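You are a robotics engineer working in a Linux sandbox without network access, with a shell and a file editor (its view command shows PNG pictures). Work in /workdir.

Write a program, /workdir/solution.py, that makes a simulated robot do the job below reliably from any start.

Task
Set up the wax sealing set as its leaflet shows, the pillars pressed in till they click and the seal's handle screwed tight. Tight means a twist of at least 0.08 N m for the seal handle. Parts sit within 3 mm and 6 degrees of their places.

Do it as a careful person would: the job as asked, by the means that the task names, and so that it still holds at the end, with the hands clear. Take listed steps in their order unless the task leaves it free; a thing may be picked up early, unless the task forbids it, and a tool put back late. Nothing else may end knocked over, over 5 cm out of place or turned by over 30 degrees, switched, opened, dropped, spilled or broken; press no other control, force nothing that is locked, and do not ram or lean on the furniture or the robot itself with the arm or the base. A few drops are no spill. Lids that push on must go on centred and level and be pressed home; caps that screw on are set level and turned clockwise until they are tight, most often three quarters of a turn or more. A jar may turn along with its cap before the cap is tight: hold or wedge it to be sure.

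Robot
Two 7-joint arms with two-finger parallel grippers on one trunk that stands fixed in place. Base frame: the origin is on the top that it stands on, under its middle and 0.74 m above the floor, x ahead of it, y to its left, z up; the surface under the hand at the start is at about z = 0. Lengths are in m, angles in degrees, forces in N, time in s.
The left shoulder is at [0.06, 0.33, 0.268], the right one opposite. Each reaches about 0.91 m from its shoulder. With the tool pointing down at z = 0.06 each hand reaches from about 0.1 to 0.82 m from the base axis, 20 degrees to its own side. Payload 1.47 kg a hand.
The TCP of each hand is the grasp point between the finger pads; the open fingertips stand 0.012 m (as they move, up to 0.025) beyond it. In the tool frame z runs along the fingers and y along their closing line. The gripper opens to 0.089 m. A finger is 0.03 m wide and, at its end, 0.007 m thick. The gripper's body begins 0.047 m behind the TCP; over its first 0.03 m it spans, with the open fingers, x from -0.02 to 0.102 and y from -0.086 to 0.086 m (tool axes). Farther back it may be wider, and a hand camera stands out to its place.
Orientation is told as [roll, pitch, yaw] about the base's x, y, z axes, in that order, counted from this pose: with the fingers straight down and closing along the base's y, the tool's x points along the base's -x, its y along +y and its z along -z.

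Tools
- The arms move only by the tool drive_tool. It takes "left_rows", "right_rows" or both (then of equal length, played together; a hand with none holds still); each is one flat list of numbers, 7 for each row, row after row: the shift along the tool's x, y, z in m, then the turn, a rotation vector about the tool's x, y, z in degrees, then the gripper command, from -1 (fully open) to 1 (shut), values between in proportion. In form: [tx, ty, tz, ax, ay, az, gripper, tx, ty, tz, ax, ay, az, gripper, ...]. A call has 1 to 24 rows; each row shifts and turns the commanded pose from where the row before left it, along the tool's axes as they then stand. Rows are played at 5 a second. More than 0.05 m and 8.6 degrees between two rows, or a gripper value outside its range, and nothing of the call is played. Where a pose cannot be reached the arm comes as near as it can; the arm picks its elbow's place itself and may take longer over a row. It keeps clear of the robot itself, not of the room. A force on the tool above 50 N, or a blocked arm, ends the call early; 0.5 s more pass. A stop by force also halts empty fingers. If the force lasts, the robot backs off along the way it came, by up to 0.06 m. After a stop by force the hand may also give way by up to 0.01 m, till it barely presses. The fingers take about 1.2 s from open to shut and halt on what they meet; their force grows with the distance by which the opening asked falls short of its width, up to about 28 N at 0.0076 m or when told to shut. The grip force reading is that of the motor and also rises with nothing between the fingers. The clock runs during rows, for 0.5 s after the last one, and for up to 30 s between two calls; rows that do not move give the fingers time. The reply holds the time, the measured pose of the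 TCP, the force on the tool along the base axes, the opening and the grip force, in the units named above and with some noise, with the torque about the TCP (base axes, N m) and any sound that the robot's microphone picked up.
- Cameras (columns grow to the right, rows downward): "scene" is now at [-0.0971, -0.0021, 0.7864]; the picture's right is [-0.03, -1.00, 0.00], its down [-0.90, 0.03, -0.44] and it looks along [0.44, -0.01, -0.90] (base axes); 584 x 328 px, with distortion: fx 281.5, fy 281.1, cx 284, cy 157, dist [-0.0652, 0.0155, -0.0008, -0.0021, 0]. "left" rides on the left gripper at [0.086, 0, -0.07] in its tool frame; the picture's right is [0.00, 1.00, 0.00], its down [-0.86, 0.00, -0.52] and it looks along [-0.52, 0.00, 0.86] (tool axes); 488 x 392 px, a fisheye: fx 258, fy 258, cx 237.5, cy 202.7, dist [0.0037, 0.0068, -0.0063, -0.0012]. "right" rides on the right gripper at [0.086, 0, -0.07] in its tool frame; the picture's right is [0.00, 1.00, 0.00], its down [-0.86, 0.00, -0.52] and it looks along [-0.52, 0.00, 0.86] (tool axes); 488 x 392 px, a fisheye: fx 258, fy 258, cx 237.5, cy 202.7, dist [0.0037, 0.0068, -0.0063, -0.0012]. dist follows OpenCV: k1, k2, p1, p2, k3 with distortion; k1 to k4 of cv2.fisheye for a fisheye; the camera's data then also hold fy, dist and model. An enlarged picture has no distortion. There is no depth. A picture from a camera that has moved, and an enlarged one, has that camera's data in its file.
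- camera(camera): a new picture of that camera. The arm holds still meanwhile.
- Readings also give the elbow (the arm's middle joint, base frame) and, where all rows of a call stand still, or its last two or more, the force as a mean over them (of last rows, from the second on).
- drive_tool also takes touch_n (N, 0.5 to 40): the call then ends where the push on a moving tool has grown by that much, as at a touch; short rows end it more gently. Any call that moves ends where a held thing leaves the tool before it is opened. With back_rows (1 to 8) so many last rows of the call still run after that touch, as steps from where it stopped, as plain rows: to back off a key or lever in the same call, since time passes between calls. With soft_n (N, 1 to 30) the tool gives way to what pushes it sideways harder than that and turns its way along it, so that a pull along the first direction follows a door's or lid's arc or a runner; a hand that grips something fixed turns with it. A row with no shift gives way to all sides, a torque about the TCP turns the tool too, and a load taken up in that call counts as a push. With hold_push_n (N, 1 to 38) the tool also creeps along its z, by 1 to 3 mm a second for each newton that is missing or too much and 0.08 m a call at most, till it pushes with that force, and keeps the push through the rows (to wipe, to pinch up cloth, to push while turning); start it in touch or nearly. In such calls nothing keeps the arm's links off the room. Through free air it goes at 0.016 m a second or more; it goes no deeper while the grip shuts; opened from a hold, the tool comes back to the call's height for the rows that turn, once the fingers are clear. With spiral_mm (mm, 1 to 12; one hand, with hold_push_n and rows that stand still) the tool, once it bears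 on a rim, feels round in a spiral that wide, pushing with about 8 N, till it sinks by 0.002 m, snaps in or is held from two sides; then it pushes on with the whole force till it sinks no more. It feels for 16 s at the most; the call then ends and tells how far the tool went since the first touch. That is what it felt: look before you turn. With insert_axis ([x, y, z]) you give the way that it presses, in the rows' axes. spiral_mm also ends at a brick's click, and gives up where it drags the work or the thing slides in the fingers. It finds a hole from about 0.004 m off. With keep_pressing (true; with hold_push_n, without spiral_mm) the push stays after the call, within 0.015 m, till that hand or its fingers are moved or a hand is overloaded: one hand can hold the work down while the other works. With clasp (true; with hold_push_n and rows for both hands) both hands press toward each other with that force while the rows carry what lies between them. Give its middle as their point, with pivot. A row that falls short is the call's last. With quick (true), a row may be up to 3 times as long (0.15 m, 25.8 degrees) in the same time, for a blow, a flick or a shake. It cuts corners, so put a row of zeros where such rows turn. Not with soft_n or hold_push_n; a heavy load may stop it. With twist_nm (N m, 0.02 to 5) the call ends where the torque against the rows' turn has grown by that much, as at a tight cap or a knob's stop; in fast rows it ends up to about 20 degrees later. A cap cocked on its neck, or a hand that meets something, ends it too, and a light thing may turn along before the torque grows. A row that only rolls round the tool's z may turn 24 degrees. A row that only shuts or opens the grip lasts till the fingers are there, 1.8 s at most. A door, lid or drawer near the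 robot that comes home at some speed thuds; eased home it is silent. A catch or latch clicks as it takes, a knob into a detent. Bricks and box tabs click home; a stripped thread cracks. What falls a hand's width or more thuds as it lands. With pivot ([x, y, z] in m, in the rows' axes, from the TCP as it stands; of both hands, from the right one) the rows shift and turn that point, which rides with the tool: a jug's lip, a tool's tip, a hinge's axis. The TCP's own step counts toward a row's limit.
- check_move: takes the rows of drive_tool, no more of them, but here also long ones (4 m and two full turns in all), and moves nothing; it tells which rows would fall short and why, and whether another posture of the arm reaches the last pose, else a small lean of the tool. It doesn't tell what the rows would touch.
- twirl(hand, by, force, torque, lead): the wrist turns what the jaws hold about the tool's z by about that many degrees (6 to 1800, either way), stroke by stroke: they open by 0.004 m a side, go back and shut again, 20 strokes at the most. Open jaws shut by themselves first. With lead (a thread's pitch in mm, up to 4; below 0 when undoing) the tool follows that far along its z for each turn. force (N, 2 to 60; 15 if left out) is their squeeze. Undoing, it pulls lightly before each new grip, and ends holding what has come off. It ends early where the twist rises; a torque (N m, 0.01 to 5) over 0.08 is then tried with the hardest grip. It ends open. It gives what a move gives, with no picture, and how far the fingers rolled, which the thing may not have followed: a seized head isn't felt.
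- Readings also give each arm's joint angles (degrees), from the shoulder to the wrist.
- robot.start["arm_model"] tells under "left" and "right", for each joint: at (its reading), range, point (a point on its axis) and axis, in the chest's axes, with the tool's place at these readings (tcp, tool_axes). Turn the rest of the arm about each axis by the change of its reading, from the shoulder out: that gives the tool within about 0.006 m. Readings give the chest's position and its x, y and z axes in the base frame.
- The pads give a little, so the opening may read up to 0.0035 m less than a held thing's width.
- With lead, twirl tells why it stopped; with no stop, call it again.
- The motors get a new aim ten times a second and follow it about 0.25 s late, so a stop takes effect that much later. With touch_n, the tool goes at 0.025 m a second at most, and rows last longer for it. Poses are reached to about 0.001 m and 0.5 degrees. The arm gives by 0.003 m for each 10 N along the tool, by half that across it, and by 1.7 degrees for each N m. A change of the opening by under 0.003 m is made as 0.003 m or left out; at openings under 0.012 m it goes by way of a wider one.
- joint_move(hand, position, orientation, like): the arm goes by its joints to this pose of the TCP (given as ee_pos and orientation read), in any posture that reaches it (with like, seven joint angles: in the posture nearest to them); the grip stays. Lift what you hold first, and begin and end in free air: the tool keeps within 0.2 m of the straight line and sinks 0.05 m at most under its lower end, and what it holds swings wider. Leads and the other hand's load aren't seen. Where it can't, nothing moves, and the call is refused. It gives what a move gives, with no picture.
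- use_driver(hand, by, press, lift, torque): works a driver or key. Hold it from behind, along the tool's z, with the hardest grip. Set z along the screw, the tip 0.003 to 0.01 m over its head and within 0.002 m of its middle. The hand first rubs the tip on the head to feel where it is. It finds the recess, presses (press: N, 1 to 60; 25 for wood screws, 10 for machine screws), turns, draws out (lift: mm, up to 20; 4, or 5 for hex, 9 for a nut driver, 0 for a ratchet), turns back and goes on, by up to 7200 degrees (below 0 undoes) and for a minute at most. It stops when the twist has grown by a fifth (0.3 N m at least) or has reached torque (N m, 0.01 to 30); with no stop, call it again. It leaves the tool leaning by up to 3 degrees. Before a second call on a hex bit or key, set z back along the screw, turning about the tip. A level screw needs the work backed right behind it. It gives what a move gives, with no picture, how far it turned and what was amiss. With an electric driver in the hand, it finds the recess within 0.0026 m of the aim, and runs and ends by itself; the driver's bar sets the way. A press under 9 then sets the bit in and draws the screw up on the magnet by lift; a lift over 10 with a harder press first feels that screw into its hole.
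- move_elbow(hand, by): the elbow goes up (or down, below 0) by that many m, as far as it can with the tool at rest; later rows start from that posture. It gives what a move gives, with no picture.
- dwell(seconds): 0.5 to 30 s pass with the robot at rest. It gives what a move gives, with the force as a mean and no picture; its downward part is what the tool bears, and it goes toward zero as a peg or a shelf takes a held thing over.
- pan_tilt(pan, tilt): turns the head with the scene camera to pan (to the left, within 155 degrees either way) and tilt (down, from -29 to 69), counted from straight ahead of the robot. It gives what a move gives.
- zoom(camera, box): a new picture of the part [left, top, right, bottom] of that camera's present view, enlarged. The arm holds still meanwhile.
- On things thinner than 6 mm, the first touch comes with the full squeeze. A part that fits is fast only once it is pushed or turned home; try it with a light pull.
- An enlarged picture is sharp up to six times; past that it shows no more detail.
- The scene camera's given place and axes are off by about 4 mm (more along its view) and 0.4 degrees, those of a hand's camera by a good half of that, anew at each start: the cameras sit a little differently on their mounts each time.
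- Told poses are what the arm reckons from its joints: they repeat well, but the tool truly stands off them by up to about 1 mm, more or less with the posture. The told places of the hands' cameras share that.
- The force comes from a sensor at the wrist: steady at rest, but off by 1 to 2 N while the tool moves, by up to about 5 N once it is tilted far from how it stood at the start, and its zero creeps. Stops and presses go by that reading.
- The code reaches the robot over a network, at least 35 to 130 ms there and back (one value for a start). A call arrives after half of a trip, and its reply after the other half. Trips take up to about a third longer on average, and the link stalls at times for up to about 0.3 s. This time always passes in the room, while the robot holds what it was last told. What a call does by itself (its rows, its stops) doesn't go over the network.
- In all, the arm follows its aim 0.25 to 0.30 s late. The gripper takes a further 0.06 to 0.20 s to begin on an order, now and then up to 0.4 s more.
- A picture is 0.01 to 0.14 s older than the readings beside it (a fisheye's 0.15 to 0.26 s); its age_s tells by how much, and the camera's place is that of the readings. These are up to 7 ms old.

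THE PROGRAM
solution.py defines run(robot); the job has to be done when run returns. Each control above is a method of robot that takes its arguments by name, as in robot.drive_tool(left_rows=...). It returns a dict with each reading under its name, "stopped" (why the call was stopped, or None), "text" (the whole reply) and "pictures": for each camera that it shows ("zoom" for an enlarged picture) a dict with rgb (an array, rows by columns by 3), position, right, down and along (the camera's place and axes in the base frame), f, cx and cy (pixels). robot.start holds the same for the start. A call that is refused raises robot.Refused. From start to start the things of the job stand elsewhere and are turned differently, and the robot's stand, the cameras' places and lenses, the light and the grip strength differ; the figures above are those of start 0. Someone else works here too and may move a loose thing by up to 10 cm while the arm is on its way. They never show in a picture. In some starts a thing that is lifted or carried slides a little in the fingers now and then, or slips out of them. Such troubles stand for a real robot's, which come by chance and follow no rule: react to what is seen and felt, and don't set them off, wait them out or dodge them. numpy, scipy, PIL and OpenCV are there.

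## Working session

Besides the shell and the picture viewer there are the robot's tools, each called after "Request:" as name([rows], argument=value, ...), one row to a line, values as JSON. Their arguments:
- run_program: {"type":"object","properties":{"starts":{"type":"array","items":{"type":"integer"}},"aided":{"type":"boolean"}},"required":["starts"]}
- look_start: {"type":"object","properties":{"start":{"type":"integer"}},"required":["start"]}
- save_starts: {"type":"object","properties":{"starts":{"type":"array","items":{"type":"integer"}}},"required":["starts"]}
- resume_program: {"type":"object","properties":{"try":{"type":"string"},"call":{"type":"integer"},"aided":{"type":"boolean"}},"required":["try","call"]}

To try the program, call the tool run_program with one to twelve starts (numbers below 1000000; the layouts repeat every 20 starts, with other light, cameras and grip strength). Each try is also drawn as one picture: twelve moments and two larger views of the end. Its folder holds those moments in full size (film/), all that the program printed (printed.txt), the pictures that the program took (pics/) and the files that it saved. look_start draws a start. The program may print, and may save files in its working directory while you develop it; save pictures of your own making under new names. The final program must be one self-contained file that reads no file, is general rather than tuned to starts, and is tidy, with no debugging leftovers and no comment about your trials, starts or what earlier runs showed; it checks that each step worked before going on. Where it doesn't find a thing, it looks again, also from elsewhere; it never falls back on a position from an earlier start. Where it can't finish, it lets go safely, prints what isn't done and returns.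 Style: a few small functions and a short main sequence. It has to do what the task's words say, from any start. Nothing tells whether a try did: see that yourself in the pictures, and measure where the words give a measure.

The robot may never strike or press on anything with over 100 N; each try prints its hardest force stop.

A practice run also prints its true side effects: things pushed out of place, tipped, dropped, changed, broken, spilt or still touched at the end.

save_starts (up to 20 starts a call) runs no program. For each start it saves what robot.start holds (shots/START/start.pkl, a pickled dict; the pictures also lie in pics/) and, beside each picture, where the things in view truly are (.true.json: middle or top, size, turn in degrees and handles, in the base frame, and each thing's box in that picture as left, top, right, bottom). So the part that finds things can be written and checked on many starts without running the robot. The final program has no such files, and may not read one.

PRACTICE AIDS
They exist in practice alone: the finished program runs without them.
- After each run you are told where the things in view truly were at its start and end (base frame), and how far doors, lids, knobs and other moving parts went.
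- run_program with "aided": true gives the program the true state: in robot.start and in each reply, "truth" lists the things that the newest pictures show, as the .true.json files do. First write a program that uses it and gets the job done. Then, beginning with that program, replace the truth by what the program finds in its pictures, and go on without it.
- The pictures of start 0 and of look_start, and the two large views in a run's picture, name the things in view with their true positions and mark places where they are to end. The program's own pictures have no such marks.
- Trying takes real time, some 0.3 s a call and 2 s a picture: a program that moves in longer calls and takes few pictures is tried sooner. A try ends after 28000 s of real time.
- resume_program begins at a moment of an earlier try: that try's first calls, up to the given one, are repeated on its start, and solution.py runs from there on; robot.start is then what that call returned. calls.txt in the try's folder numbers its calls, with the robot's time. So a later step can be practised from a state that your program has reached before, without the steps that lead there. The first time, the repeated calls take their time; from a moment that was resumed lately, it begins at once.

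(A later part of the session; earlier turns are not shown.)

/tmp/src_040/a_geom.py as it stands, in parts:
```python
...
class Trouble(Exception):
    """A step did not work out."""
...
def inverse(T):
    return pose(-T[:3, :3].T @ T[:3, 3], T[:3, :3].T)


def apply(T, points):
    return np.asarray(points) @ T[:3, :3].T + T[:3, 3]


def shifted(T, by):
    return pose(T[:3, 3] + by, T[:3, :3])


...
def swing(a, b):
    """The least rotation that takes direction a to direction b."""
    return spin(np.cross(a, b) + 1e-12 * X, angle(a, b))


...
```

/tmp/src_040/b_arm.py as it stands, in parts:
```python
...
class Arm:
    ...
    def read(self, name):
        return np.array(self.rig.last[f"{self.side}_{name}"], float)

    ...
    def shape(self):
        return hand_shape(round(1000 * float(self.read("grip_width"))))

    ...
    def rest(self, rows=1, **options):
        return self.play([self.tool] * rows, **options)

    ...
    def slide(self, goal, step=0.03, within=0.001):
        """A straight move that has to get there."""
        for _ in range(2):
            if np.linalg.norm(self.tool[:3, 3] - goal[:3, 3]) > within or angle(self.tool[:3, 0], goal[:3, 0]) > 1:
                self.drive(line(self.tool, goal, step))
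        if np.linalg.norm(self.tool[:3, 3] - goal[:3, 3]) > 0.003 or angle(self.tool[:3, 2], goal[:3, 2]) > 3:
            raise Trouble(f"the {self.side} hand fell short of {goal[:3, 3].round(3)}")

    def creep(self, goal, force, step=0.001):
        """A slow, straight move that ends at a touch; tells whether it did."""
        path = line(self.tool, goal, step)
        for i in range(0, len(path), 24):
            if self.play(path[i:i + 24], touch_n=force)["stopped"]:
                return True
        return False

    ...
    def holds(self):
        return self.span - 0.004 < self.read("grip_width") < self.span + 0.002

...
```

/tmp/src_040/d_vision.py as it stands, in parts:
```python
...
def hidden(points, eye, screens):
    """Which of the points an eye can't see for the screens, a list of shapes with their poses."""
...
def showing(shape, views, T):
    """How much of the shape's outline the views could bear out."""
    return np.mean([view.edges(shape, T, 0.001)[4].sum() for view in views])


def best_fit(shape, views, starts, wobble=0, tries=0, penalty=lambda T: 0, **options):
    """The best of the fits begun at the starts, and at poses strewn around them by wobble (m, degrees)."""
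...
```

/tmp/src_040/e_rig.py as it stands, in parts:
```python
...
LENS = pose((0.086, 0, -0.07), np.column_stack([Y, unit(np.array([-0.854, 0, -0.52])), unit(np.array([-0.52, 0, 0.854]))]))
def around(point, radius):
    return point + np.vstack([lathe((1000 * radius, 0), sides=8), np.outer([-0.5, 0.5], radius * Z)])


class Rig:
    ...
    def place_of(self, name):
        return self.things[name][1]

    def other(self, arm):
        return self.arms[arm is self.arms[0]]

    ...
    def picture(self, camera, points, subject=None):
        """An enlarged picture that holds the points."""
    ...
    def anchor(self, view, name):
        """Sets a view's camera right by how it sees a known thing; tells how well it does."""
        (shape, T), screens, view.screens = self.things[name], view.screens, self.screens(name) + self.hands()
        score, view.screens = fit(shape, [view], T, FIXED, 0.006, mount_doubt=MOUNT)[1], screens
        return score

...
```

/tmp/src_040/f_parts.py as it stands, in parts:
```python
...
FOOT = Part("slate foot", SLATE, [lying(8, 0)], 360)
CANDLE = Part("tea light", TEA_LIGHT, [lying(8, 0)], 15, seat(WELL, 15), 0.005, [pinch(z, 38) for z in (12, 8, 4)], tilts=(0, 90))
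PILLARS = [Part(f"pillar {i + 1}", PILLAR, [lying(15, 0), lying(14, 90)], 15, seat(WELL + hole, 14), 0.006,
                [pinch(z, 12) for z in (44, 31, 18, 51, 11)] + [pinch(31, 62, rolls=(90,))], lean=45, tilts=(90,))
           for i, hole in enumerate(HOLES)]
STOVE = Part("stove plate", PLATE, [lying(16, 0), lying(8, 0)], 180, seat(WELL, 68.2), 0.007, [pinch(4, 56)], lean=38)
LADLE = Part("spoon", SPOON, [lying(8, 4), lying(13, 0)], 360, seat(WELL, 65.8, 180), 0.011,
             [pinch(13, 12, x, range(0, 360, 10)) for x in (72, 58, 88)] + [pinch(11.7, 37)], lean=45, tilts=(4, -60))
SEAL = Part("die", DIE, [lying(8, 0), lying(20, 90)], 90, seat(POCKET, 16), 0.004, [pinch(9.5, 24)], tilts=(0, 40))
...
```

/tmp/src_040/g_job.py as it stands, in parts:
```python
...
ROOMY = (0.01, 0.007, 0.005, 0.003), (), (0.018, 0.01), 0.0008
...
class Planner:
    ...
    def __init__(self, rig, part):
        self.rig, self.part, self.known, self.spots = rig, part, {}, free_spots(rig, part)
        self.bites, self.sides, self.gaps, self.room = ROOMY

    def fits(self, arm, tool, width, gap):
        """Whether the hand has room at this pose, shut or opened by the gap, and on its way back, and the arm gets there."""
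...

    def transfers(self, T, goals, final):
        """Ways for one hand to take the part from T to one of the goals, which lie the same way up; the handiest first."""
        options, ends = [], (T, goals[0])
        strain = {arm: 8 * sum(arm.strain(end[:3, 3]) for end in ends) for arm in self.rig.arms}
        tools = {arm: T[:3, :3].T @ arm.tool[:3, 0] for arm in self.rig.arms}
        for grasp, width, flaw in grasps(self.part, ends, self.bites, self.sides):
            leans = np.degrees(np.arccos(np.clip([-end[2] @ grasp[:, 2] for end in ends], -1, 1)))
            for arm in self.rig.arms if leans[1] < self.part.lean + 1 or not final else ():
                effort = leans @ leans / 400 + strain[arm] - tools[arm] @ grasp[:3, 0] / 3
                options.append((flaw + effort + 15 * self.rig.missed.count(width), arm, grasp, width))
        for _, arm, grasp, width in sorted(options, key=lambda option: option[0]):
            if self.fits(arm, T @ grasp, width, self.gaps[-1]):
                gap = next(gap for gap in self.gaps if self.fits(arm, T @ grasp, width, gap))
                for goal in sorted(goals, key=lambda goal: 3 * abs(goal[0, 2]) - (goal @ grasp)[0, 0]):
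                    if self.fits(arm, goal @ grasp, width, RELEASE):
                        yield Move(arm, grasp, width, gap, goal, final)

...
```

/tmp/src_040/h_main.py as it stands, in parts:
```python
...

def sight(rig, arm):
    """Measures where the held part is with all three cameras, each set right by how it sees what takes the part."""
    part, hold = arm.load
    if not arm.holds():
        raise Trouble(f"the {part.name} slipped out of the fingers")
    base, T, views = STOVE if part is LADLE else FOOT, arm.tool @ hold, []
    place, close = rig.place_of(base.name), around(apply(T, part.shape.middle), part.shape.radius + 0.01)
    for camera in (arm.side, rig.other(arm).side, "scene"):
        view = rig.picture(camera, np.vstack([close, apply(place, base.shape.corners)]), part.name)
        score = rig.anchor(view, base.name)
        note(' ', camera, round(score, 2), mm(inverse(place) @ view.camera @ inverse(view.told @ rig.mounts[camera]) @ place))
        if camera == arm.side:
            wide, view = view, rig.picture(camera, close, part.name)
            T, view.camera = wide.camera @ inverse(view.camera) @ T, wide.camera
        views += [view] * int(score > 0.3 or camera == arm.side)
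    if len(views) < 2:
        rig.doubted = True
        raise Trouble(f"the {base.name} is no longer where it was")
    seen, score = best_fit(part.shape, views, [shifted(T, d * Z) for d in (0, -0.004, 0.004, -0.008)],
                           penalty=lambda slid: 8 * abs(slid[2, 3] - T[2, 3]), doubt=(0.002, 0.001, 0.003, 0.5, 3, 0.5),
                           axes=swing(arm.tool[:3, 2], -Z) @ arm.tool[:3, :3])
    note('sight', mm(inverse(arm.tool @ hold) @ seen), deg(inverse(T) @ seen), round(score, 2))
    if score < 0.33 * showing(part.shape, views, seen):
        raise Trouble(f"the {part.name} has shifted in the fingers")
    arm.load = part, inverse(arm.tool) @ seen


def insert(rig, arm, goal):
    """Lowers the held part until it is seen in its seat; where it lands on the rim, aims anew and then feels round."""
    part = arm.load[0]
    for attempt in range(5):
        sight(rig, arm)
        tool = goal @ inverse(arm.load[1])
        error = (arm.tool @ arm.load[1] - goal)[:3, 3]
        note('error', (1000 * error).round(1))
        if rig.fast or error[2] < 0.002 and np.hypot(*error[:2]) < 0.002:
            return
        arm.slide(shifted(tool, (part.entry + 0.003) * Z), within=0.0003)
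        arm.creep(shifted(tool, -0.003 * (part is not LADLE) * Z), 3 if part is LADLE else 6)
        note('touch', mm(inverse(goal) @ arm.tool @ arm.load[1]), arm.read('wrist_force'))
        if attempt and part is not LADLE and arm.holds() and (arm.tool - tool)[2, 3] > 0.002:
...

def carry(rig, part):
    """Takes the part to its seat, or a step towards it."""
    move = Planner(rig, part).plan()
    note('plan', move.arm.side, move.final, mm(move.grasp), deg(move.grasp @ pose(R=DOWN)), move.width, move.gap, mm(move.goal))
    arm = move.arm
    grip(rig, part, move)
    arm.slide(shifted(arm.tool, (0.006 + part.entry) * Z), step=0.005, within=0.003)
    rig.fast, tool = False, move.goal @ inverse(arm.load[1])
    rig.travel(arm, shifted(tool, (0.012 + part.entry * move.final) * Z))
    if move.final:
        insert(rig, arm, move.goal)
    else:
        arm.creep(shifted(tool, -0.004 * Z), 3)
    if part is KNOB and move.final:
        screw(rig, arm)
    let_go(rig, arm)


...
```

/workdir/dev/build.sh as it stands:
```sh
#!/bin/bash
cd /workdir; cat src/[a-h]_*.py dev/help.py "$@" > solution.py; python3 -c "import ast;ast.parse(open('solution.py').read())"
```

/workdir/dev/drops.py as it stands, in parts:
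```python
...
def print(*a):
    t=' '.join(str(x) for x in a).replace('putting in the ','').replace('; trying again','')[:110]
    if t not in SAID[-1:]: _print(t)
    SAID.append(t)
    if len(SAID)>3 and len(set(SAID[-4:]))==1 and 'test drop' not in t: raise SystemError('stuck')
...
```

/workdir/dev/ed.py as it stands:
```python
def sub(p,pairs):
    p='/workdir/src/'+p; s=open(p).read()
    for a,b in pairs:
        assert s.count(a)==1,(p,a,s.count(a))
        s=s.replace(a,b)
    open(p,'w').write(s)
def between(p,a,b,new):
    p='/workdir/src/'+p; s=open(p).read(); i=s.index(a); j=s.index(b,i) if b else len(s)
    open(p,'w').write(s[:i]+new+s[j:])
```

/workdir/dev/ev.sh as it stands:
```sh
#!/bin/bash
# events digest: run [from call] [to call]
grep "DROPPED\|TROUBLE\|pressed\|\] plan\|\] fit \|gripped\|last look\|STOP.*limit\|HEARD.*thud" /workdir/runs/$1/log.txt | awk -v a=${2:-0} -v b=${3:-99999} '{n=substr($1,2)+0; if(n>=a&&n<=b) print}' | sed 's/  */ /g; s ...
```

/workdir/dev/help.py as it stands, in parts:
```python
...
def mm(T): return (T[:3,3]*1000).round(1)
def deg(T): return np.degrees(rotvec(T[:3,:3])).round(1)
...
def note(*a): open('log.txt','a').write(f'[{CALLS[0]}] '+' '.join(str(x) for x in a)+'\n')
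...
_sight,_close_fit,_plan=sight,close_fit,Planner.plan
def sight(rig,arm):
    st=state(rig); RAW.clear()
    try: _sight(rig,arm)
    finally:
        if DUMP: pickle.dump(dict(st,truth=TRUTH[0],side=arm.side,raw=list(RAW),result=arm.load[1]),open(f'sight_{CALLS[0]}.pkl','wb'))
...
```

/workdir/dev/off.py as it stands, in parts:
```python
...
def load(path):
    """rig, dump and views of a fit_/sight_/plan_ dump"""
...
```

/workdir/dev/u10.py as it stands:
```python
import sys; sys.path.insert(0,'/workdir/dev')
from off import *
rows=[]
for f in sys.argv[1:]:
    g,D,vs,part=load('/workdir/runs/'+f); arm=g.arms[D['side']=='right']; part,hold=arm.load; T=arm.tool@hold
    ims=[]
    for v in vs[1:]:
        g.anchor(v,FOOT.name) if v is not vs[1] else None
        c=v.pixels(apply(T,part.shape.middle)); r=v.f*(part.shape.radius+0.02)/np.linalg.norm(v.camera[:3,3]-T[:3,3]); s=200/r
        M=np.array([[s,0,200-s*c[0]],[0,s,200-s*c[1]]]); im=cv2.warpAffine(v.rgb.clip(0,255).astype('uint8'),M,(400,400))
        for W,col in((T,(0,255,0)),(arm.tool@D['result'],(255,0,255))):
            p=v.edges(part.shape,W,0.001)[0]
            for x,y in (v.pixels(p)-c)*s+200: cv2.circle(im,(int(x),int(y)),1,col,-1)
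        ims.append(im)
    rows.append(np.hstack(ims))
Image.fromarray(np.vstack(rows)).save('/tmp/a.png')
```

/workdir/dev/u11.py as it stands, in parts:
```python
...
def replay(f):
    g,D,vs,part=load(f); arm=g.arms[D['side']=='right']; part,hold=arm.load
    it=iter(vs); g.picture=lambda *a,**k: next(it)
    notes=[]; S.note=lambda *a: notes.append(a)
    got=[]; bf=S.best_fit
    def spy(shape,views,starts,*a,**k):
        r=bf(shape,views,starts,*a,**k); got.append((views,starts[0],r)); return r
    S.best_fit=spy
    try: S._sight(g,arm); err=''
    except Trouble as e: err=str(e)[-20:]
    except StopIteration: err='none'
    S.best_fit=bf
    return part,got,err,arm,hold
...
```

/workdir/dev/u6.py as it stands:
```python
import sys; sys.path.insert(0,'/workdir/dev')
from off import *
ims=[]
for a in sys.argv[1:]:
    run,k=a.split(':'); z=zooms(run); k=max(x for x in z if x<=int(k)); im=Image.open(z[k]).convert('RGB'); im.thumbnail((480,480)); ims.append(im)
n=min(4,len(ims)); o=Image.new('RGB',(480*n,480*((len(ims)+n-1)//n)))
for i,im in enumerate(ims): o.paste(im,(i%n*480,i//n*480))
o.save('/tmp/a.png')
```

View /tmp/a.png

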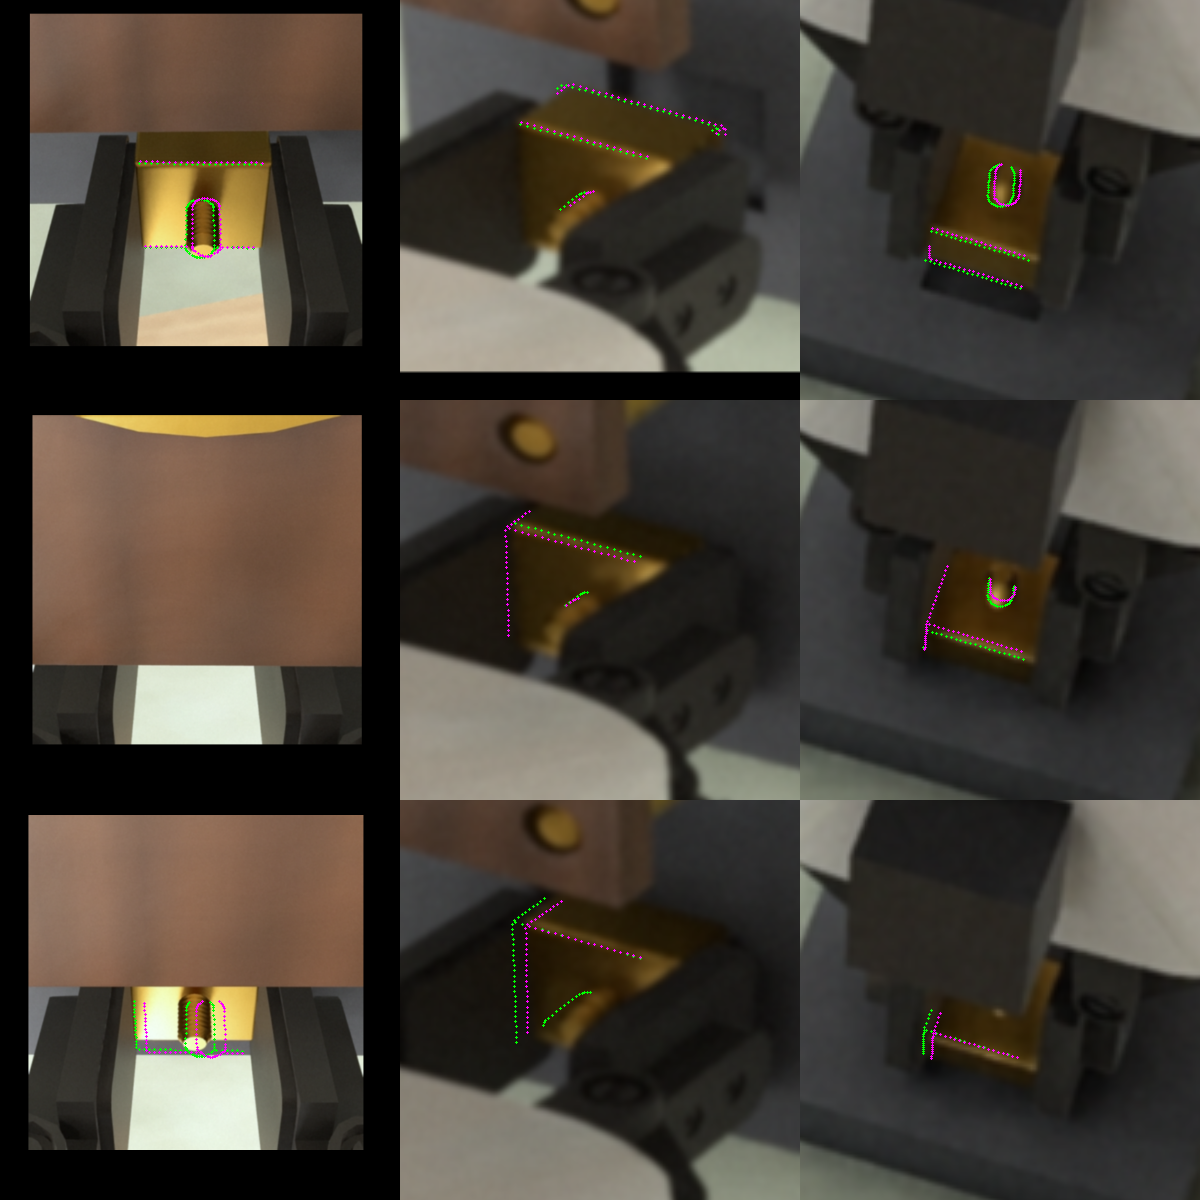

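```bash
cd /workdir; python3 - <<'E'
import sys; sys.path.insert(0,'dev')
from ed import *
between('h_main.py','def sight(rig, arm):','def carry(rig, part):','''def sight(rig, arm):
    """Where the held part is, by all three cameras, each set right by how it sees what takes the part."""
    part, hold = arm.load
    if not arm.holds():
        raise Trouble(f"the {part.name} slipped out of the fingers")
    base = STOVE if part is LADLE else FOOT
    close = around(apply(arm.tool @ hold, part.shape.middle), part.shape.radius + 0.01)
    both = np.vstack([close, apply(rig.place_of(base.name), base.shape.corners)])
    wide, *others = (rig.picture(camera, both, part.name) for camera in (arm.side, rig.other(arm).side, "scene"))
    own, others = rig.picture(arm.side, close, part.name), [view for view in others if rig.anchor(view, base.name) > 0.3]
    if not others:
        rig.doubted = True
        raise Trouble(f"the {base.name} is no longer where it was")
    rig.anchor(wide, base.name)
    hand, own.camera, views = wide.camera @ inverse(own.camera) @ arm.tool, wide.camera, [own, *others]
    T = hand @ hold
    seen, score = best_fit(part.shape, views, [shifted(T, d * Z) for d in (0, -0.004, 0.004, -0.008)],
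                           penalty=lambda slid: 8 * abs(slid[2, 3] - T[2, 3]), doubt=(0.002, 0.001, 0.003, 0.5, 3, 0.5),
                           axes=swing(hand[:3, 2], -Z) @ hand[:3, :3])
    note('sight', mm(inverse(arm.tool) @ hand), mm(inverse(T) @ seen), deg(inverse(T) @ seen), len(views), round(score, 2), round(showing(part.shape, views, seen), 2))
    if score <= 0.33 * showing(part.shape, views, seen):
        raise Trouble(f"the {part.name} has shifted in the fingers")
    arm.load = part, inverse(hand) @ seen
    return seen


def insert(rig, arm, goal):
    """Lowers the held part until it is seen and felt in its seat; where it lands on the rim, aims anew and feels round."""
    part, felt = arm.load[0], np.inf
    for attempt in range(5):
        seen = sight(rig, arm)
        tool, error = goal @ inverse(seen) @ arm.tool, (seen - goal)[:3, 3]
        note('error', (1000 * error).round(1))
        if rig.fast or min(error[2], (error[2] + felt) / 2) < 0.002 and np.hypot(*error[:2]) < 0.002:
            return
        arm.slide(shifted(tool, (part.entry + 0.003) * Z), within=0.0003)
        arm.creep(shifted(tool, -0.003 * (part is not LADLE) * Z), 3 if part is LADLE else 6)
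        note('touch', (1000 * (arm.tool - tool)[:3, 3]).round(1), arm.read('wrist_force'))
        if attempt and part is not LADLE and arm.holds() and (arm.tool - tool)[2, 3] > 0.002:
            arm.rest(5, hold_push_n=8, spiral_mm=3, insert_axis=(-arm.tool[2, :3]).tolist())
            note('spiral', (1000 * (arm.tool - tool)[:3, 3]).round(1), str(rig.last['stopped'])[:70])
        felt = abs((arm.tool - tool)[2, 3])
    raise Trouble(f"the {part.name} does not go in")


''')
sub('g_job.py',[('''                for goal in sorted(goals, key=lambda goal: 3 * abs(goal[0, 2]) - (goal @ grasp)[0, 0]):''',
'''                for goal in sorted(goals, key=lambda goal: self.drawback(goal, goal @ grasp)):'''),
('''    def transfers(self, T, goals, final):''','''    def drawback(self, goal, tool):
        """A part is best laid across the robot's front, with the hand's camera beyond it and seeing it."""
        blind = hidden(apply(goal, [self.part.shape.middle]), (tool @ LENS)[:3, 3], self.screens)[0]
        return 3 * abs(goal[0, 2]) - tool[0, 0] + 2 * blind

    def transfers(self, T, goals, final):'''),
('''        self.bites, self.sides, self.gaps, self.room = ROOMY
''','''        self.bites, self.sides, self.gaps, self.room = ROOMY
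        self.screens = [rig.things[other.name] for other in rig.placed]
''')])
sub('../dev/help.py',[("    try: _sight(rig,arm)\n","    try: return _sight(rig,arm)\n")])
sub('../dev/u11.py',[("it=iter(vs);","it=iter([vs[0],vs[2],vs[3],vs[1]] if f<'/workdir/runs/041' else vs);")])
sub('../dev/u10.py',[("for v in vs[1:]:","for v in [vs[3],vs[1],vs[2]]:"),("if v is not vs[1]","if v is not vs[3]")])
E
dev/build.sh dev/none.py;  python3 dev/u11.py "die" 040_start39 | head -3
```

```text
start39/sight_551 die [ 0.1 -0.9  0.1] 0.62 1.0:0.80 0.7:0.53 0.9:0.59 
start39/sight_558 die [-0.3 -0.2  2.4] 0.24 0.0:0.00 0.6:0.44 0.7:0.70 
start39/sight_565 die [-0.4  0.2  0.6] 0.39 0.6:0.73 0.7:0.47 0.5:0.75 
```

```bash
cd /workdir; grep -n "DROPPED handle" runs/037_start9/log.txt; a=$(grep "DROPPED handle" runs/037_start9/log.txt | tail -1| sed 's/\[\([0-9]*\)\].*/\1/'); dev/ev.sh 037_start9 $((a-25)) $a; awk -v a=$a '$1+0>=a-9&&$1+0<=a' runs/037_start9/trace.txt | grep -v "^ " | cut -c1-210; python3 - <<'E'
import re,glob
# highest TCP while holding something, per run
for d in sorted(glob.glob('/workdir/runs/0[34][890]_*')):
    hi=[];jm=0
    for l in open(d+'/trace.txt'):
        m=re.match(r'(\d+) (\w+) (\w+) n=\d+ \[(.*?)\].* w=([\d.]+)',l)
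        if m and any(abs(float(m[5])-w)<0.0013 for w in (0.012,0.0128,0.0241,0.0372,0.056)):
            z=float(m[4].split(',')[2]); hi.append((round(z,2),int(m[1]),float(m[5]))); jm+=m[2]=='joint_move'
    if 'start3' in d or 'start2' in d: print(d[-11:],sorted(hi)[-1],jm,end='; ')
E
```

```text
140:[443] DROPPED handle [ 0.229  -0.3993  0.1223]
150:[476] DROPPED handle [ 0.154  -0.3601  0.4015]
[452] fit handle [269.3 -357.9 26.3] 0.0 0.0
[463] fit handle [59.2 -575. 6.2] 81.4 0.67
[463] plan right False [-14.5 0. 56.7] [0. -45. 0.] 0.0245 0.018 [229.6 -8.3 8.]
[469] last look [0. -0.4 0.1] 0.58 1.0
[473] gripped [0.1061, -0.5481, 0.0299] w 0.0248 F [0.1, -0.4, 0.5]
[476] HEARD ['heard: thud'] drive_tool
[476] DROPPED handle [0.154 -0.3601 0.4015]
[476] TROUBLE handle test drop
467 drive_tool right n=3 [0.1264, -0.5355, 0.0774] [-0.2, 36.5, 30.8] q=[-42.3, -26.6, 0.9, 173.2, -43.5, 54.7, 140.1] w=0.0429 F=[0.4, -0.5, 0.5]  []
468 drive_tool right n=4 [0.1253, -0.5344, 0.0626] [-0.4, 36.1, 30.6] q=[-43.7, -23.0, 0.9, 173.7, -46.3, 51.1, 143.2] w=0.0429 F=[0.2, -0.6, 0.5]  []
470 drive_tool right n=3 [0.121, -0.5388, 0.0546] [-0.1, 36.6, 30.8] q=[-45.4, -20.0, 0.6, 173.3, -49.5, 49.1, 145.0] w=0.0429 F=[0.2, -0.6, 0.5]  []
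471 drive_tool right n=3 [0.121, -0.5388, 0.0547] [-0.1, 36.6, 30.8] q=[-45.4, -20.0, 0.6, 173.3, -49.5, 49.1, 145.0] w=0.0429 F=[0.3, -0.7, 0.7]  []
472 drive_tool right n=16 [0.106, -0.548, 0.0291] [-0.4, 36.1, 30.6] q=[-51.0, -12.5, -1.8, 173.2, -61.3, 42.4, 151.5] w=0.0429 F=[0.2, -0.4, 0.6]  []
473 drive_tool right n=1 [0.1061, -0.5481, 0.0299] [-0.4, 36.1, 30.6] q=[-50.9, -12.8, -1.8, 173.3, -61.1, 42.5, 151.2] w=0.0248 F=[0.1, -0.4, 0.5]  []
474 drive_tool right n=5 [0.1061, -0.5479, 0.0408] [-0.4, 36.1, 30.6] q=[-50.0, -16.7, -1.9, 174.0, -57.7, 44.5, 147.5] w=0.0248 F=[0.5, -0.6, 0.0]  []
475 drive_tool right n=15 [0.1067, -0.5482, 0.4007] [-0.4, 36.1, 30.7] q=[-43.0, -48.9, 3.3, 133.4, -32.9, 104.9, 102.2] w=0.0248 F=[0.4, -0.5, 0.0]  []
476 drive_tool right n=8 [0.154, -0.3601, 0.4015] [35.4, 16.2, 88.0] q=[-24.8, -44.9, 18.8, 125.4, -9.9, 130.2, 77.8] w=0.0323 F=[0.3, -0.7, 0.8]  []
038_start22 (0.17, 529, 0.0247) 5; 038_start23 (0.16, 296, 0.012) 9; 038_start28 (0.17, 493, 0.0248) 4; 038_start29 (0.23, 48, 0.056) 8; 038_start32 (0.17, 513, 0.0248) 9; 038_start33 (0.16, 267, 0.012) 6; 039_start20 (0.16, 276, 0.0119) 11; 039_start21 (0.16, 158, 0.012) 4; 039_start24 (0.16, 203, 0.0121) 3; 039_start25 (0.4, 48, 0.0559) 6; 039_start26 (0.17, 519, 0.0247) 9; 039_start27 (0.15, 217, 0.0119) 4; 039_start30 (0.16, 197, 0.012) 3; 039_start31 (0.4, 60, 0.0562) 7; 040_start34 (0.4, 57, 0.056) 4; 040_start35 (0.4, 64, 0.056) 5; 040_start36 (0.15, 100, 0.0121) 6; 040_start37 (0.17, 453, 0.0244) 2; 040_start38 (0.16, 257, 0.0119) 3; 040_start39 (0.16, 296, 0.012) 4; 
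```

```bash
cd /workdir; cat > dev/p.py <<'E'
DROP={'tea light':1,'stove plate':1,'spoon':1}; ORDER=[CANDLE,*PILLARS,CANDLE,STOVE,LADLE,SEAL]; RESUME=None
E
dev/build.sh dev/p.py dev/drops.py
```

```text
(no output)
```

Request:
run_program(starts=[19,11,3,10,16,4])

```text
start 19: the program ran to its end; ended at 1542 s after 715 calls; force stops 0; side effects: none; picture: runs/041_start19/film.png
truly, at the start (base frame, m): slate foot middle [0.328, -0.06, 0.018], turned 162.0 degrees; tea light middle [0.326, 0.25, 0.008], turned 88.0 degrees; stove plate middle [0.246, 0.152, 0.02], turned -89.0 degrees; melting spoon middle [0.326, -0.263, 0.024], turned 105.0 degrees; seal die middle [0.183, -0.195, 0.02], turned 110.0 degrees; brass pillar middle [0.345, 0.19, 0.046], turned -89.0 degrees; brass pillar middle [0.346, 0.145, 0.046], turned -89.0 degrees; brass pillar middle [0.347, 0.1, 0.046], turned -89.0 degrees; brass pillar middle [0.347, 0.055, 0.046], turned -89.0 degrees; seal handle middle [0.399, -0.31, 0.019], turned 96.0 degrees; sealing leaflet middle [0.56, -0.029, 0.133], turned -92.0 degrees; sealing project board middle [0.29, -0.081, 0.012], turned -89.0 degrees; painting cloth middle [0.311, 0.407, 0.02], its own corners [[0.293, 0.404, 0.001], [0.252, 0.326, 0.007], [0.356, 0.377, 0.001], [0.405, 0.513, 0.018]], 29% lying open
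truly, at the end (base frame, m): slate foot middle [0.328, -0.06, 0.018], turned 162.0 degrees; tea light middle [0.361, -0.07, 0.031], turned 15.0 degrees; stove plate middle [0.36, -0.071, 0.08], turned 162.0 degrees; melting spoon middle [0.443, -0.066, 0.007], turned -75.0 degrees; seal die middle [0.183, -0.195, 0.02], turned 110.0 degrees; brass pillar middle [0.385, -0.099, 0.052], turned -169.0 degrees; brass pillar middle [0.336, -0.043, 0.052], turned -176.0 degrees; brass pillar middle [0.324, -0.079, 0.052], turned -96.0 degrees; brass pillar middle [0.397, -0.063, 0.052], turned 96.0 degrees; seal handle middle [0.405, -0.309, 0.019], turned 24.0 degrees; sealing leaflet middle [0.563, -0.029, 0.133], turned -91.0 degrees; sealing project board middle [0.29, -0.081, 0.012], turned -89.0 degrees
tea light: test drop
tea light: joint_move was refused: it found no way there; nothing moved
stove plate: test drop
spoon: test drop
spoon: the right hand was stopped: stopped in row 6 (right hand): the held thing left the tool; the commanded 
spoon: the fingers missed the spoon
gave up stuck

start 11: the program ran to its end; ended at 1307 s after 674 calls; force stops 0; side effects: none; picture: runs/041_start11/film.png
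truly, at the start (base frame, m): slate foot middle [0.255, -0.12, 0.018], turned 143.0 degrees; tea light middle [0.211, 0.049, 0.016], turned -91.0 degrees; stove plate middle [0.212, 0.143, 0.02], turned -91.0 degrees; melting spoon middle [0.306, -0.292, 0.023], turned -91.0 degrees; seal die middle [0.194, -0.389, 0.02], turned -158.0 degrees; brass pillar middle [0.313, 0.177, 0.046], turned -91.0 degrees; brass pillar middle [0.312, 0.132, 0.046], turned -91.0 degrees; brass pillar middle [0.312, 0.087, 0.046], turned -91.0 degrees; brass pillar middle [0.311, 0.042, 0.046], turned -91.0 degrees; seal handle middle [0.196, -0.297, 0.019], turned 134.0 degrees; sealing leaflet middle [0.505, -0.11, 0.133], turned -91.0 degrees; sealing project board middle [0.249, -0.092, 0.012], turned -91.0 degrees
truly, at the end (base frame, m): slate foot middle [0.255, -0.12, 0.018], turned 143.0 degrees; tea light middle [0.282, -0.141, 0.031], turned -37.0 degrees; stove plate middle [0.282, -0.141, 0.08], turned -37.0 degrees; melting spoon middle [0.313, -0.164, 0.083], turned -37.0 degrees; seal die middle [0.209, -0.085, 0.036], turned 143.0 degrees; brass pillar middle [0.268, -0.106, 0.052], turned -91.0 degrees; brass pillar middle [0.296, -0.175, 0.052], turned -95.0 degrees; brass pillar middle [0.245, -0.137, 0.052], turned -106.0 degrees; brass pillar middle [0.319, -0.145, 0.052], turned -102.0 degrees; seal handle middle [0.197, -0.295, 0.019], turned 82.0 degrees; sealing project board middle [0.249, -0.092, 0.012], turned -91.0 degrees; sealing leaflet middle [0.505, -0.11, 0.133], turned -91.0 degrees
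tea light: test drop
stove plate: test drop
spoon: test drop
die: the left hand was stopped: stopped in row 7 (left hand): the held thing left the tool; the commanded pose
all done

start 3: the program ran to its end; ended at 1311 s after 710 calls; force stops 0; side effects: none; picture: runs/041_start3/film.png
truly, at the start (base frame, m): slate foot middle [0.271, -0.022, 0.018], turned -92.0 degrees; tea light middle [0.274, 0.302, 0.012], turned -178.0 degrees; stove plate middle [0.204, 0.21, 0.02], turned -90.0 degrees; melting spoon middle [0.336, -0.219, 0.015], turned 72.0 degrees; seal die middle [0.133, -0.134, 0.02], turned -143.0 degrees; brass pillar middle [0.304, 0.246, 0.046], turned -90.0 degrees; brass pillar middle [0.304, 0.201, 0.046], turned -90.0 degrees; brass pillar middle [0.304, 0.156, 0.046], turned -90.0 degrees; brass pillar middle [0.304, 0.111, 0.046], turned -90.0 degrees; seal handle middle [0.202, -0.16, 0.019], turned 124.0 degrees; sealing leaflet middle [0.503, -0.109, 0.133], turned -87.0 degrees; painting cloth middle [0.261, 0.457, 0.02], its own corners [[0.243, 0.454, 0.001], [0.202, 0.376, 0.007], [0.306, 0.427, 0.001], [0.356, 0.563, 0.018]], 29% lying open; sealing project board middle [0.244, -0.024, 0.012], turned -90.0 degrees
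truly, at the end (base frame, m): slate foot middle [0.271, -0.022, 0.018], turned -92.0 degrees; tea light middle [0.273, 0.012, 0.031], turned 7.0 degrees; stove plate middle [0.273, 0.012, 0.08], turned -92.0 degrees; melting spoon middle [0.273, 0.052, 0.083], turned 88.0 degrees; seal die middle [0.27, -0.08, 0.036], turned -2.0 degrees; brass pillar middle [0.254, 0.044, 0.052], turned -92.0 degrees; brass pillar middle [0.292, 0.043, 0.052], turned 57.0 degrees; brass pillar middle [0.252, -0.019, 0.052], turned -77.0 degrees; brass pillar middle [0.29, -0.021, 0.052], turned 89.0 degrees; seal handle middle [0.206, -0.157, 0.019], turned 51.0 degrees; sealing project board middle [0.244, -0.024, 0.012], turned -90.0 degrees; sealing leaflet middle [0.503, -0.109, 0.133], turned -87.0 degrees
tea light: the tea light is no longer where it was
tea light: test drop
stove plate: test drop
spoon: test drop
all done

start 10: the program ran to its end; ended at 975 s after 538 calls; force stops 0; side effects: none; picture: runs/041_start10/film.png
truly, at the start (base frame, m): slate foot middle [0.326, -0.04, 0.018], turned -88.0 degrees; tea light middle [0.404, 0.286, 0.013], turned -140.0 degrees; stove plate middle [0.3, 0.193, 0.02], turned -88.0 degrees; melting spoon middle [0.453, 0.015, 0.015], turned 81.0 degrees; seal die middle [0.254, -0.187, 0.02], turned -113.0 degrees; brass pillar middle [0.399, 0.232, 0.046], turned -88.0 degrees; brass pillar middle [0.4, 0.187, 0.046], turned -88.0 degrees; brass pillar middle [0.401, 0.142, 0.046], turned -88.0 degrees; brass pillar middle [0.402, 0.097, 0.046], turned -88.0 degrees; seal handle middle [0.304, -0.214, 0.019], turned -147.0 degrees; sealing leaflet middle [0.609, 0.023, 0.133], turned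 -87.0 degrees; sealing project board middle [0.346, -0.039, 0.012], turned -88.0 degrees; painting cloth middle [0.361, 0.457, 0.02], its own corners [[0.343, 0.454, 0.001], [0.302, 0.376, 0.007], [0.406, 0.427, 0.001], [0.455, 0.563, 0.018]], 29% lying open
truly, at the end (base frame, m): slate foot middle [0.324, -0.04, 0.018], turned -90.0 degrees; tea light middle [0.324, -0.006, 0.031], turned 153.0 degrees; stove plate middle [0.324, -0.006, 0.08], turned 90.0 degrees; melting spoon middle [0.324, 0.034, 0.083], turned 90.0 degrees; seal die middle [0.325, -0.098, 0.036], turned 91.0 degrees; brass pillar middle [0.343, 0.026, 0.052], turned -95.0 degrees; brass pillar middle [0.305, 0.026, 0.052], turned -57.0 degrees; brass pillar middle [0.305, -0.038, 0.052], turned -91.0 degrees; brass pillar middle [0.343, -0.038, 0.052], turned -90.0 degrees; seal handle middle [0.302, -0.21, 0.019], turned 144.0 degrees; sealing project board middle [0.346, -0.039, 0.012], turned -88.0 degrees; sealing leaflet middle [0.609, 0.023, 0.133], turned -87.0 degrees
tea light: the tea light is no longer where it was
tea light: test drop
stove plate: test drop
spoon: test drop
all done

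start 16: the program ran to its end; ended at 2077 s after 970 calls; force stops 2, the hardest at 63 N; side effects: none; picture: runs/041_start16/film.png
truly, at the start (base frame, m): slate foot middle [0.263, 0.052, 0.018], turned -21.0 degrees; tea light middle [0.344, 0.375, 0.013], turned 124.0 degrees; stove plate middle [0.207, 0.287, 0.02], turned -90.0 degrees; melting spoon middle [0.304, -0.147, 0.023], turned -90.0 degrees; seal die middle [0.164, -0.247, 0.02], turned 152.0 degrees; brass pillar middle [0.307, 0.323, 0.046], turned -90.0 degrees; brass pillar middle [0.307, 0.278, 0.046], turned -90.0 degrees; brass pillar middle [0.306, 0.233, 0.046], turned -90.0 degrees; brass pillar middle [0.306, 0.188, 0.046], turned -90.0 degrees; seal handle middle [0.362, -0.197, 0.017], turned -22.0 degrees; sealing leaflet middle [0.508, 0.068, 0.133], turned -91.0 degrees; sealing project board middle [0.245, 0.053, 0.012], turned -90.0 degrees; painting cloth middle [0.261, 0.557, 0.02], its own corners [[0.243, 0.554, 0.001], [0.202, 0.476, 0.007], [0.306, 0.527, 0.001], [0.356, 0.663, 0.018]], 29% lying open; address label middle [0.237, 0.782, 0.075], turned -90.0 degrees
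truly, at the end (base frame, m): slate foot middle [0.263, 0.052, 0.018], turned -21.0 degrees; tea light middle [0.381, -0.183, 0.019], turned 104.0 degrees; stove plate middle [0.207, 0.287, 0.02], turned -90.0 degrees; melting spoon middle [0.304, -0.147, 0.023], turned -90.0 degrees; seal die middle [0.164, -0.247, 0.02], turned 152.0 degrees; brass pillar middle [0.307, 0.323, 0.046], turned -90.0 degrees; brass pillar middle [0.307, 0.278, 0.046], turned -90.0 degrees; brass pillar middle [0.306, 0.233, 0.046], turned -90.0 degrees; brass pillar middle [0.306, 0.188, 0.046], turned -90.0 degrees; seal handle middle [0.359, -0.211, 0.017], turned -91.0 degrees; sealing leaflet middle [0.508, 0.068, 0.133], turned -91.0 degrees; sealing project board middle [0.245, 0.053, 0.012], turned -90.0 degrees; painting cloth middle [0.261, 0.557, 0.02], its own corners [[0.243, 0.554, 0.001], [0.202, 0.476, 0.007], [0.306, 0.527, 0.001], [0.356, 0.663, 0.018]], 29% lying open
tea light: test drop
tea light: the right hand was stopped: stopped in row 2 (right hand): the force on the tool passed its limit a
tea light: the right hand was stopped: stopped in row 13 (right hand): the force on the tool passed its limit 
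tea light: the tea light is no longer where it was
tea light: the tea light is nowhere to be seen
gave up stuck

start 4: the program ran to its end; ended at 1006 s after 563 calls; force stops 0; side effects: none; picture: runs/041_start4/film.png
truly, at the start (base frame, m): slate foot middle [0.288, 0.031, 0.018], turned -77.0 degrees; tea light middle [0.398, 0.253, 0.016], turned -165.0 degrees; stove plate middle [0.254, 0.26, 0.02], turned -90.0 degrees; melting spoon middle [0.392, -0.172, 0.015], turned 95.0 degrees; seal die middle [0.219, -0.227, 0.02], turned 114.0 degrees; brass pillar middle [0.354, 0.296, 0.046], turned -90.0 degrees; brass pillar middle [0.354, 0.251, 0.046], turned -90.0 degrees; brass pillar middle [0.354, 0.206, 0.046], turned -90.0 degrees; brass pillar middle [0.354, 0.161, 0.046], turned -90.0 degrees; seal handle middle [0.166, -0.06, 0.015], turned -120.0 degrees; sealing leaflet middle [0.539, -0.058, 0.133], turned -93.0 degrees; painting cloth middle [0.311, 0.507, 0.02], its own corners [[0.293, 0.504, 0.001], [0.252, 0.426, 0.007], [0.356, 0.477, 0.001], [0.405, 0.613, 0.018]], 29% lying open; sealing project board middle [0.294, 0.026, 0.012], turned -90.0 degrees; label feeder middle [0.325, 0.732, 0.038], turned -90.0 degrees; address label middle [0.287, 0.732, 0.075], turned -90.0 degrees
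truly, at the end (base frame, m): slate foot middle [0.288, 0.031, 0.018], turned -77.0 degrees; tea light middle [0.28, 0.064, 0.031], turned 147.0 degrees; stove plate middle [0.281, 0.064, 0.08], turned -77.0 degrees; melting spoon middle [0.271, 0.103, 0.083], turned 103.0 degrees; seal die middle [0.301, -0.026, 0.036], turned 13.0 degrees; brass pillar middle [0.269, 0.029, 0.052], turned -89.0 degrees; brass pillar middle [0.306, 0.037, 0.052], turned -93.0 degrees; brass pillar middle [0.291, 0.1, 0.052], turned 2.0 degrees; brass pillar middle [0.254, 0.091, 0.052], turned 57.0 degrees; seal handle middle [0.166, -0.06, 0.015], turned -120.0 degrees; sealing project board middle [0.294, 0.026, 0.012], turned -90.0 degrees; sealing leaflet middle [0.539, -0.058, 0.133], turned -93.0 degrees
tea light: test drop
stove plate: test drop
spoon: test drop
all done
```

```bash
cd /workdir; dev/build.sh dev/none.py; dev/ev.sh 041_start16 0 330 125 | head -48; grep -c . runs/041_start16/log.txt
```

```text
[42] fit tea light [344.1 372.8 5.2] 16.3 0.89
[42] plan left True [-6.3 0. 31.2] [0. 0. 180.] 0.038 0.018 [230. 63.9 23.]
[45] last look [0.3 -0. 0.1] 0.9 1.0
[48] gripped [0.3445, 0.3755, 0.037] w 0.0376 F [0.2, 0.2, 0.3]
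[51] DROPPED tea light [0.2841 0.2198 0.1377]
[51] TROUBLE tea light test drop
[63] fit tea light [268.6 225.7 21.5] 45.3 0.0
[78] fit tea light [136.8 -301.1 30.4] 59.6 0.21
[86] fit tea light [134.8 -299.7 29.1] 59.8 0.24
[98] fit tea light [128.6 -332.6 12.8] 55.4 0.24
[106] STOP drive_tool stopped in row 2 (right hand): the force on the tool passed its limit at 63 N (the readings are from af
[106] TROUBLE tea light the right hand was stopped: stopped in row 2 (right hand): the force on the tool passed its limit at 
[116] fit tea light [108.6 -338. 4.2] 0.0 0.26
[127] fit tea light [103.5 -344.9 8.5] 25.2 0.31
[139] fit tea light [106.9 -334.6 9.6] 41.9 0.24
[146] fit tea light [105.8 -335.3 10.2] 40.2 0.26
[157] fit tea light [109.7 -332.3 11.4] 19.5 0.25
[161] STOP drive_tool stopped in row 13 (right hand): the force on the tool passed its limit at 50 N (the readings are from a
[161] TROUBLE tea light the right hand was stopped: stopped in row 13 (right hand): the force on the tool passed its limit at
[171] fit tea light [135.4 -335.6 12.9] 49.3 0.24
[179] fit tea light [103.1 -342.9 6.6] 15.5 0.28
[190] fit tea light [131.1 -319. 17.] 39.2 0.27
[201] fit tea light [116.4 -313.2 3.5] 39.6 -0.13
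[213] fit tea light [114.1 -331.9 24.1] 8.9 0.2
[223] fit tea light [98.2 -347.7 21.2] 58.7 0.24
[239] fit tea light [430. 87.6 9.] 0.0 0.24
[246] fit tea light [438.8 112.5 26.] 70.2 0.33
[271] fit tea light [436.9 85.1 4.2] 15.5 0.0
[285] fit tea light [434.1 -129.7 13.6] 64.6 0.28
[292] fit tea light [442.6 -142.4 25.3] 91.5 0.27
[306] fit tea light [441.8 258.9 22.8] 64.8 0.56
[306] plantime 126
[306] plan left False [-16.7 9.6 -5.9] [-125.6 33.7 96.4] 0.038 0.005 [213.8 -40. 27.1]
[310] last look [-0.6 -0.3 1.2] 0.1 0.54
[310] TROUBLE tea light the tea light is no longer where it was
[320] fit tea light [427.9 260.5 28.5] 116.5 0.44
[329] fit tea light [428. 261.9 28.6] 116.6 0.35
103
```

```bash
cd /workdir; python3 dev/u6.py 041_start16:69 041_start16:70 041_start16:71 041_start16:72 041_start16:78 041_start16:139 041_start16:239 041_start16:306; awk '($1+0>=103&&$1+0<=107)||($1+0>=159&&$1+0<=161)' runs/041_start16/trace.txt | grep -v "^ " | cut -c1-190; grep -A4 "^106 \|^161 " runs/041_start16/trace.txt | grep "^  " | grep -v "joints allow" | cut -c1-330; grep zoom runs/041_start16/calls.txt | awk '$1>55&&$1<80{printf $1" "}'
```

```text
103 drive_tool left n=5 [0.4198, 0.3805, 0.3998] [0.2, -0.2, -179.7] q=[5.4, -20.7, -10.3, 108.8, -3.5, 91.7, -4.1] w=0.0887 F=[0.1, -0.7, 0.4]  []
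104 drive_tool right n=10 [0.2438, -0.4489, 0.2345] [2.3, 2.6, 122.6] q=[-36.7, -56.4, 5.5, 158.2, 1.4, 76.6, 23.5] w=0.0887 F=[8.3, 14.9, 4.4]  []
105 drive_tool right n=3 [0.2442, -0.4495, 0.2335] [2.1, 3.1, 122.7] q=[-36.8, -56.8, 5.5, 158.6, 1.4, 76.1, 23.4] w=0.0887 F=[12.6, 33.7, 7.7]  []
106 drive_tool right n=3 [0.2446, -0.4486, 0.2335] [3.0, 4.1, 123.4] q=[-36.2, -57.5, 6.3, 159.0, 1.0, 75.8, 23.8] w=0.0887 F=[0.9, 0.5, 1.2]  []
107 drive_tool right n=10 [0.421, -0.389, 0.4036] [-2.0, 0.1, 178.7] q=[-17.7, -19.7, 5.4, 107.7, 3.8, 92.3, -11.1] w=0.0887 F=[0.4, -0.1, 0.6]  []
159 joint_move left n=0 [0.3524, 0.1213, 0.3205] [-0.4, -0.1, -153.3] q=[16.2, -24.0, 15.6, 124.1, 6.3, 79.6, 56.1] w=0.0887 F=[0.0, -0.3, 0.5] [0.3525333333333333, 0.1212, 0.320844444444444
160 drive_tool left n=10 [0.4202, 0.3806, 0.3995] [0.1, 0.2, -180.0] q=[9.9, -21.3, -13.7, 109.1, -4.8, 91.4, -3.0] w=0.0887 F=[-0.1, -0.3, 0.5]  []
161 drive_tool right n=14 [0.2496, -0.4401, 0.2486] [1.7, 5.0, 98.5] q=[-46.0, -58.5, 15.3, 155.9, 8.4, 79.4, 42.6] w=0.0887 F=[0.6, 0.1, 0.8]  []
      stops so far: 1, the hardest at 63 N
      stopped in row 2 (right hand): the force on the tool passed its limit at 63 N (the readings are from after the stop); the commanded pose is now the measured one
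      stops so far: 2, the hardest at 63 N
      stopped in row 13 (right hand): the force on the tool passed its limit at 50 N (the readings are from after the stop); the commanded pose is now the measured one
59 63 65 66 67 68 73 78 
```

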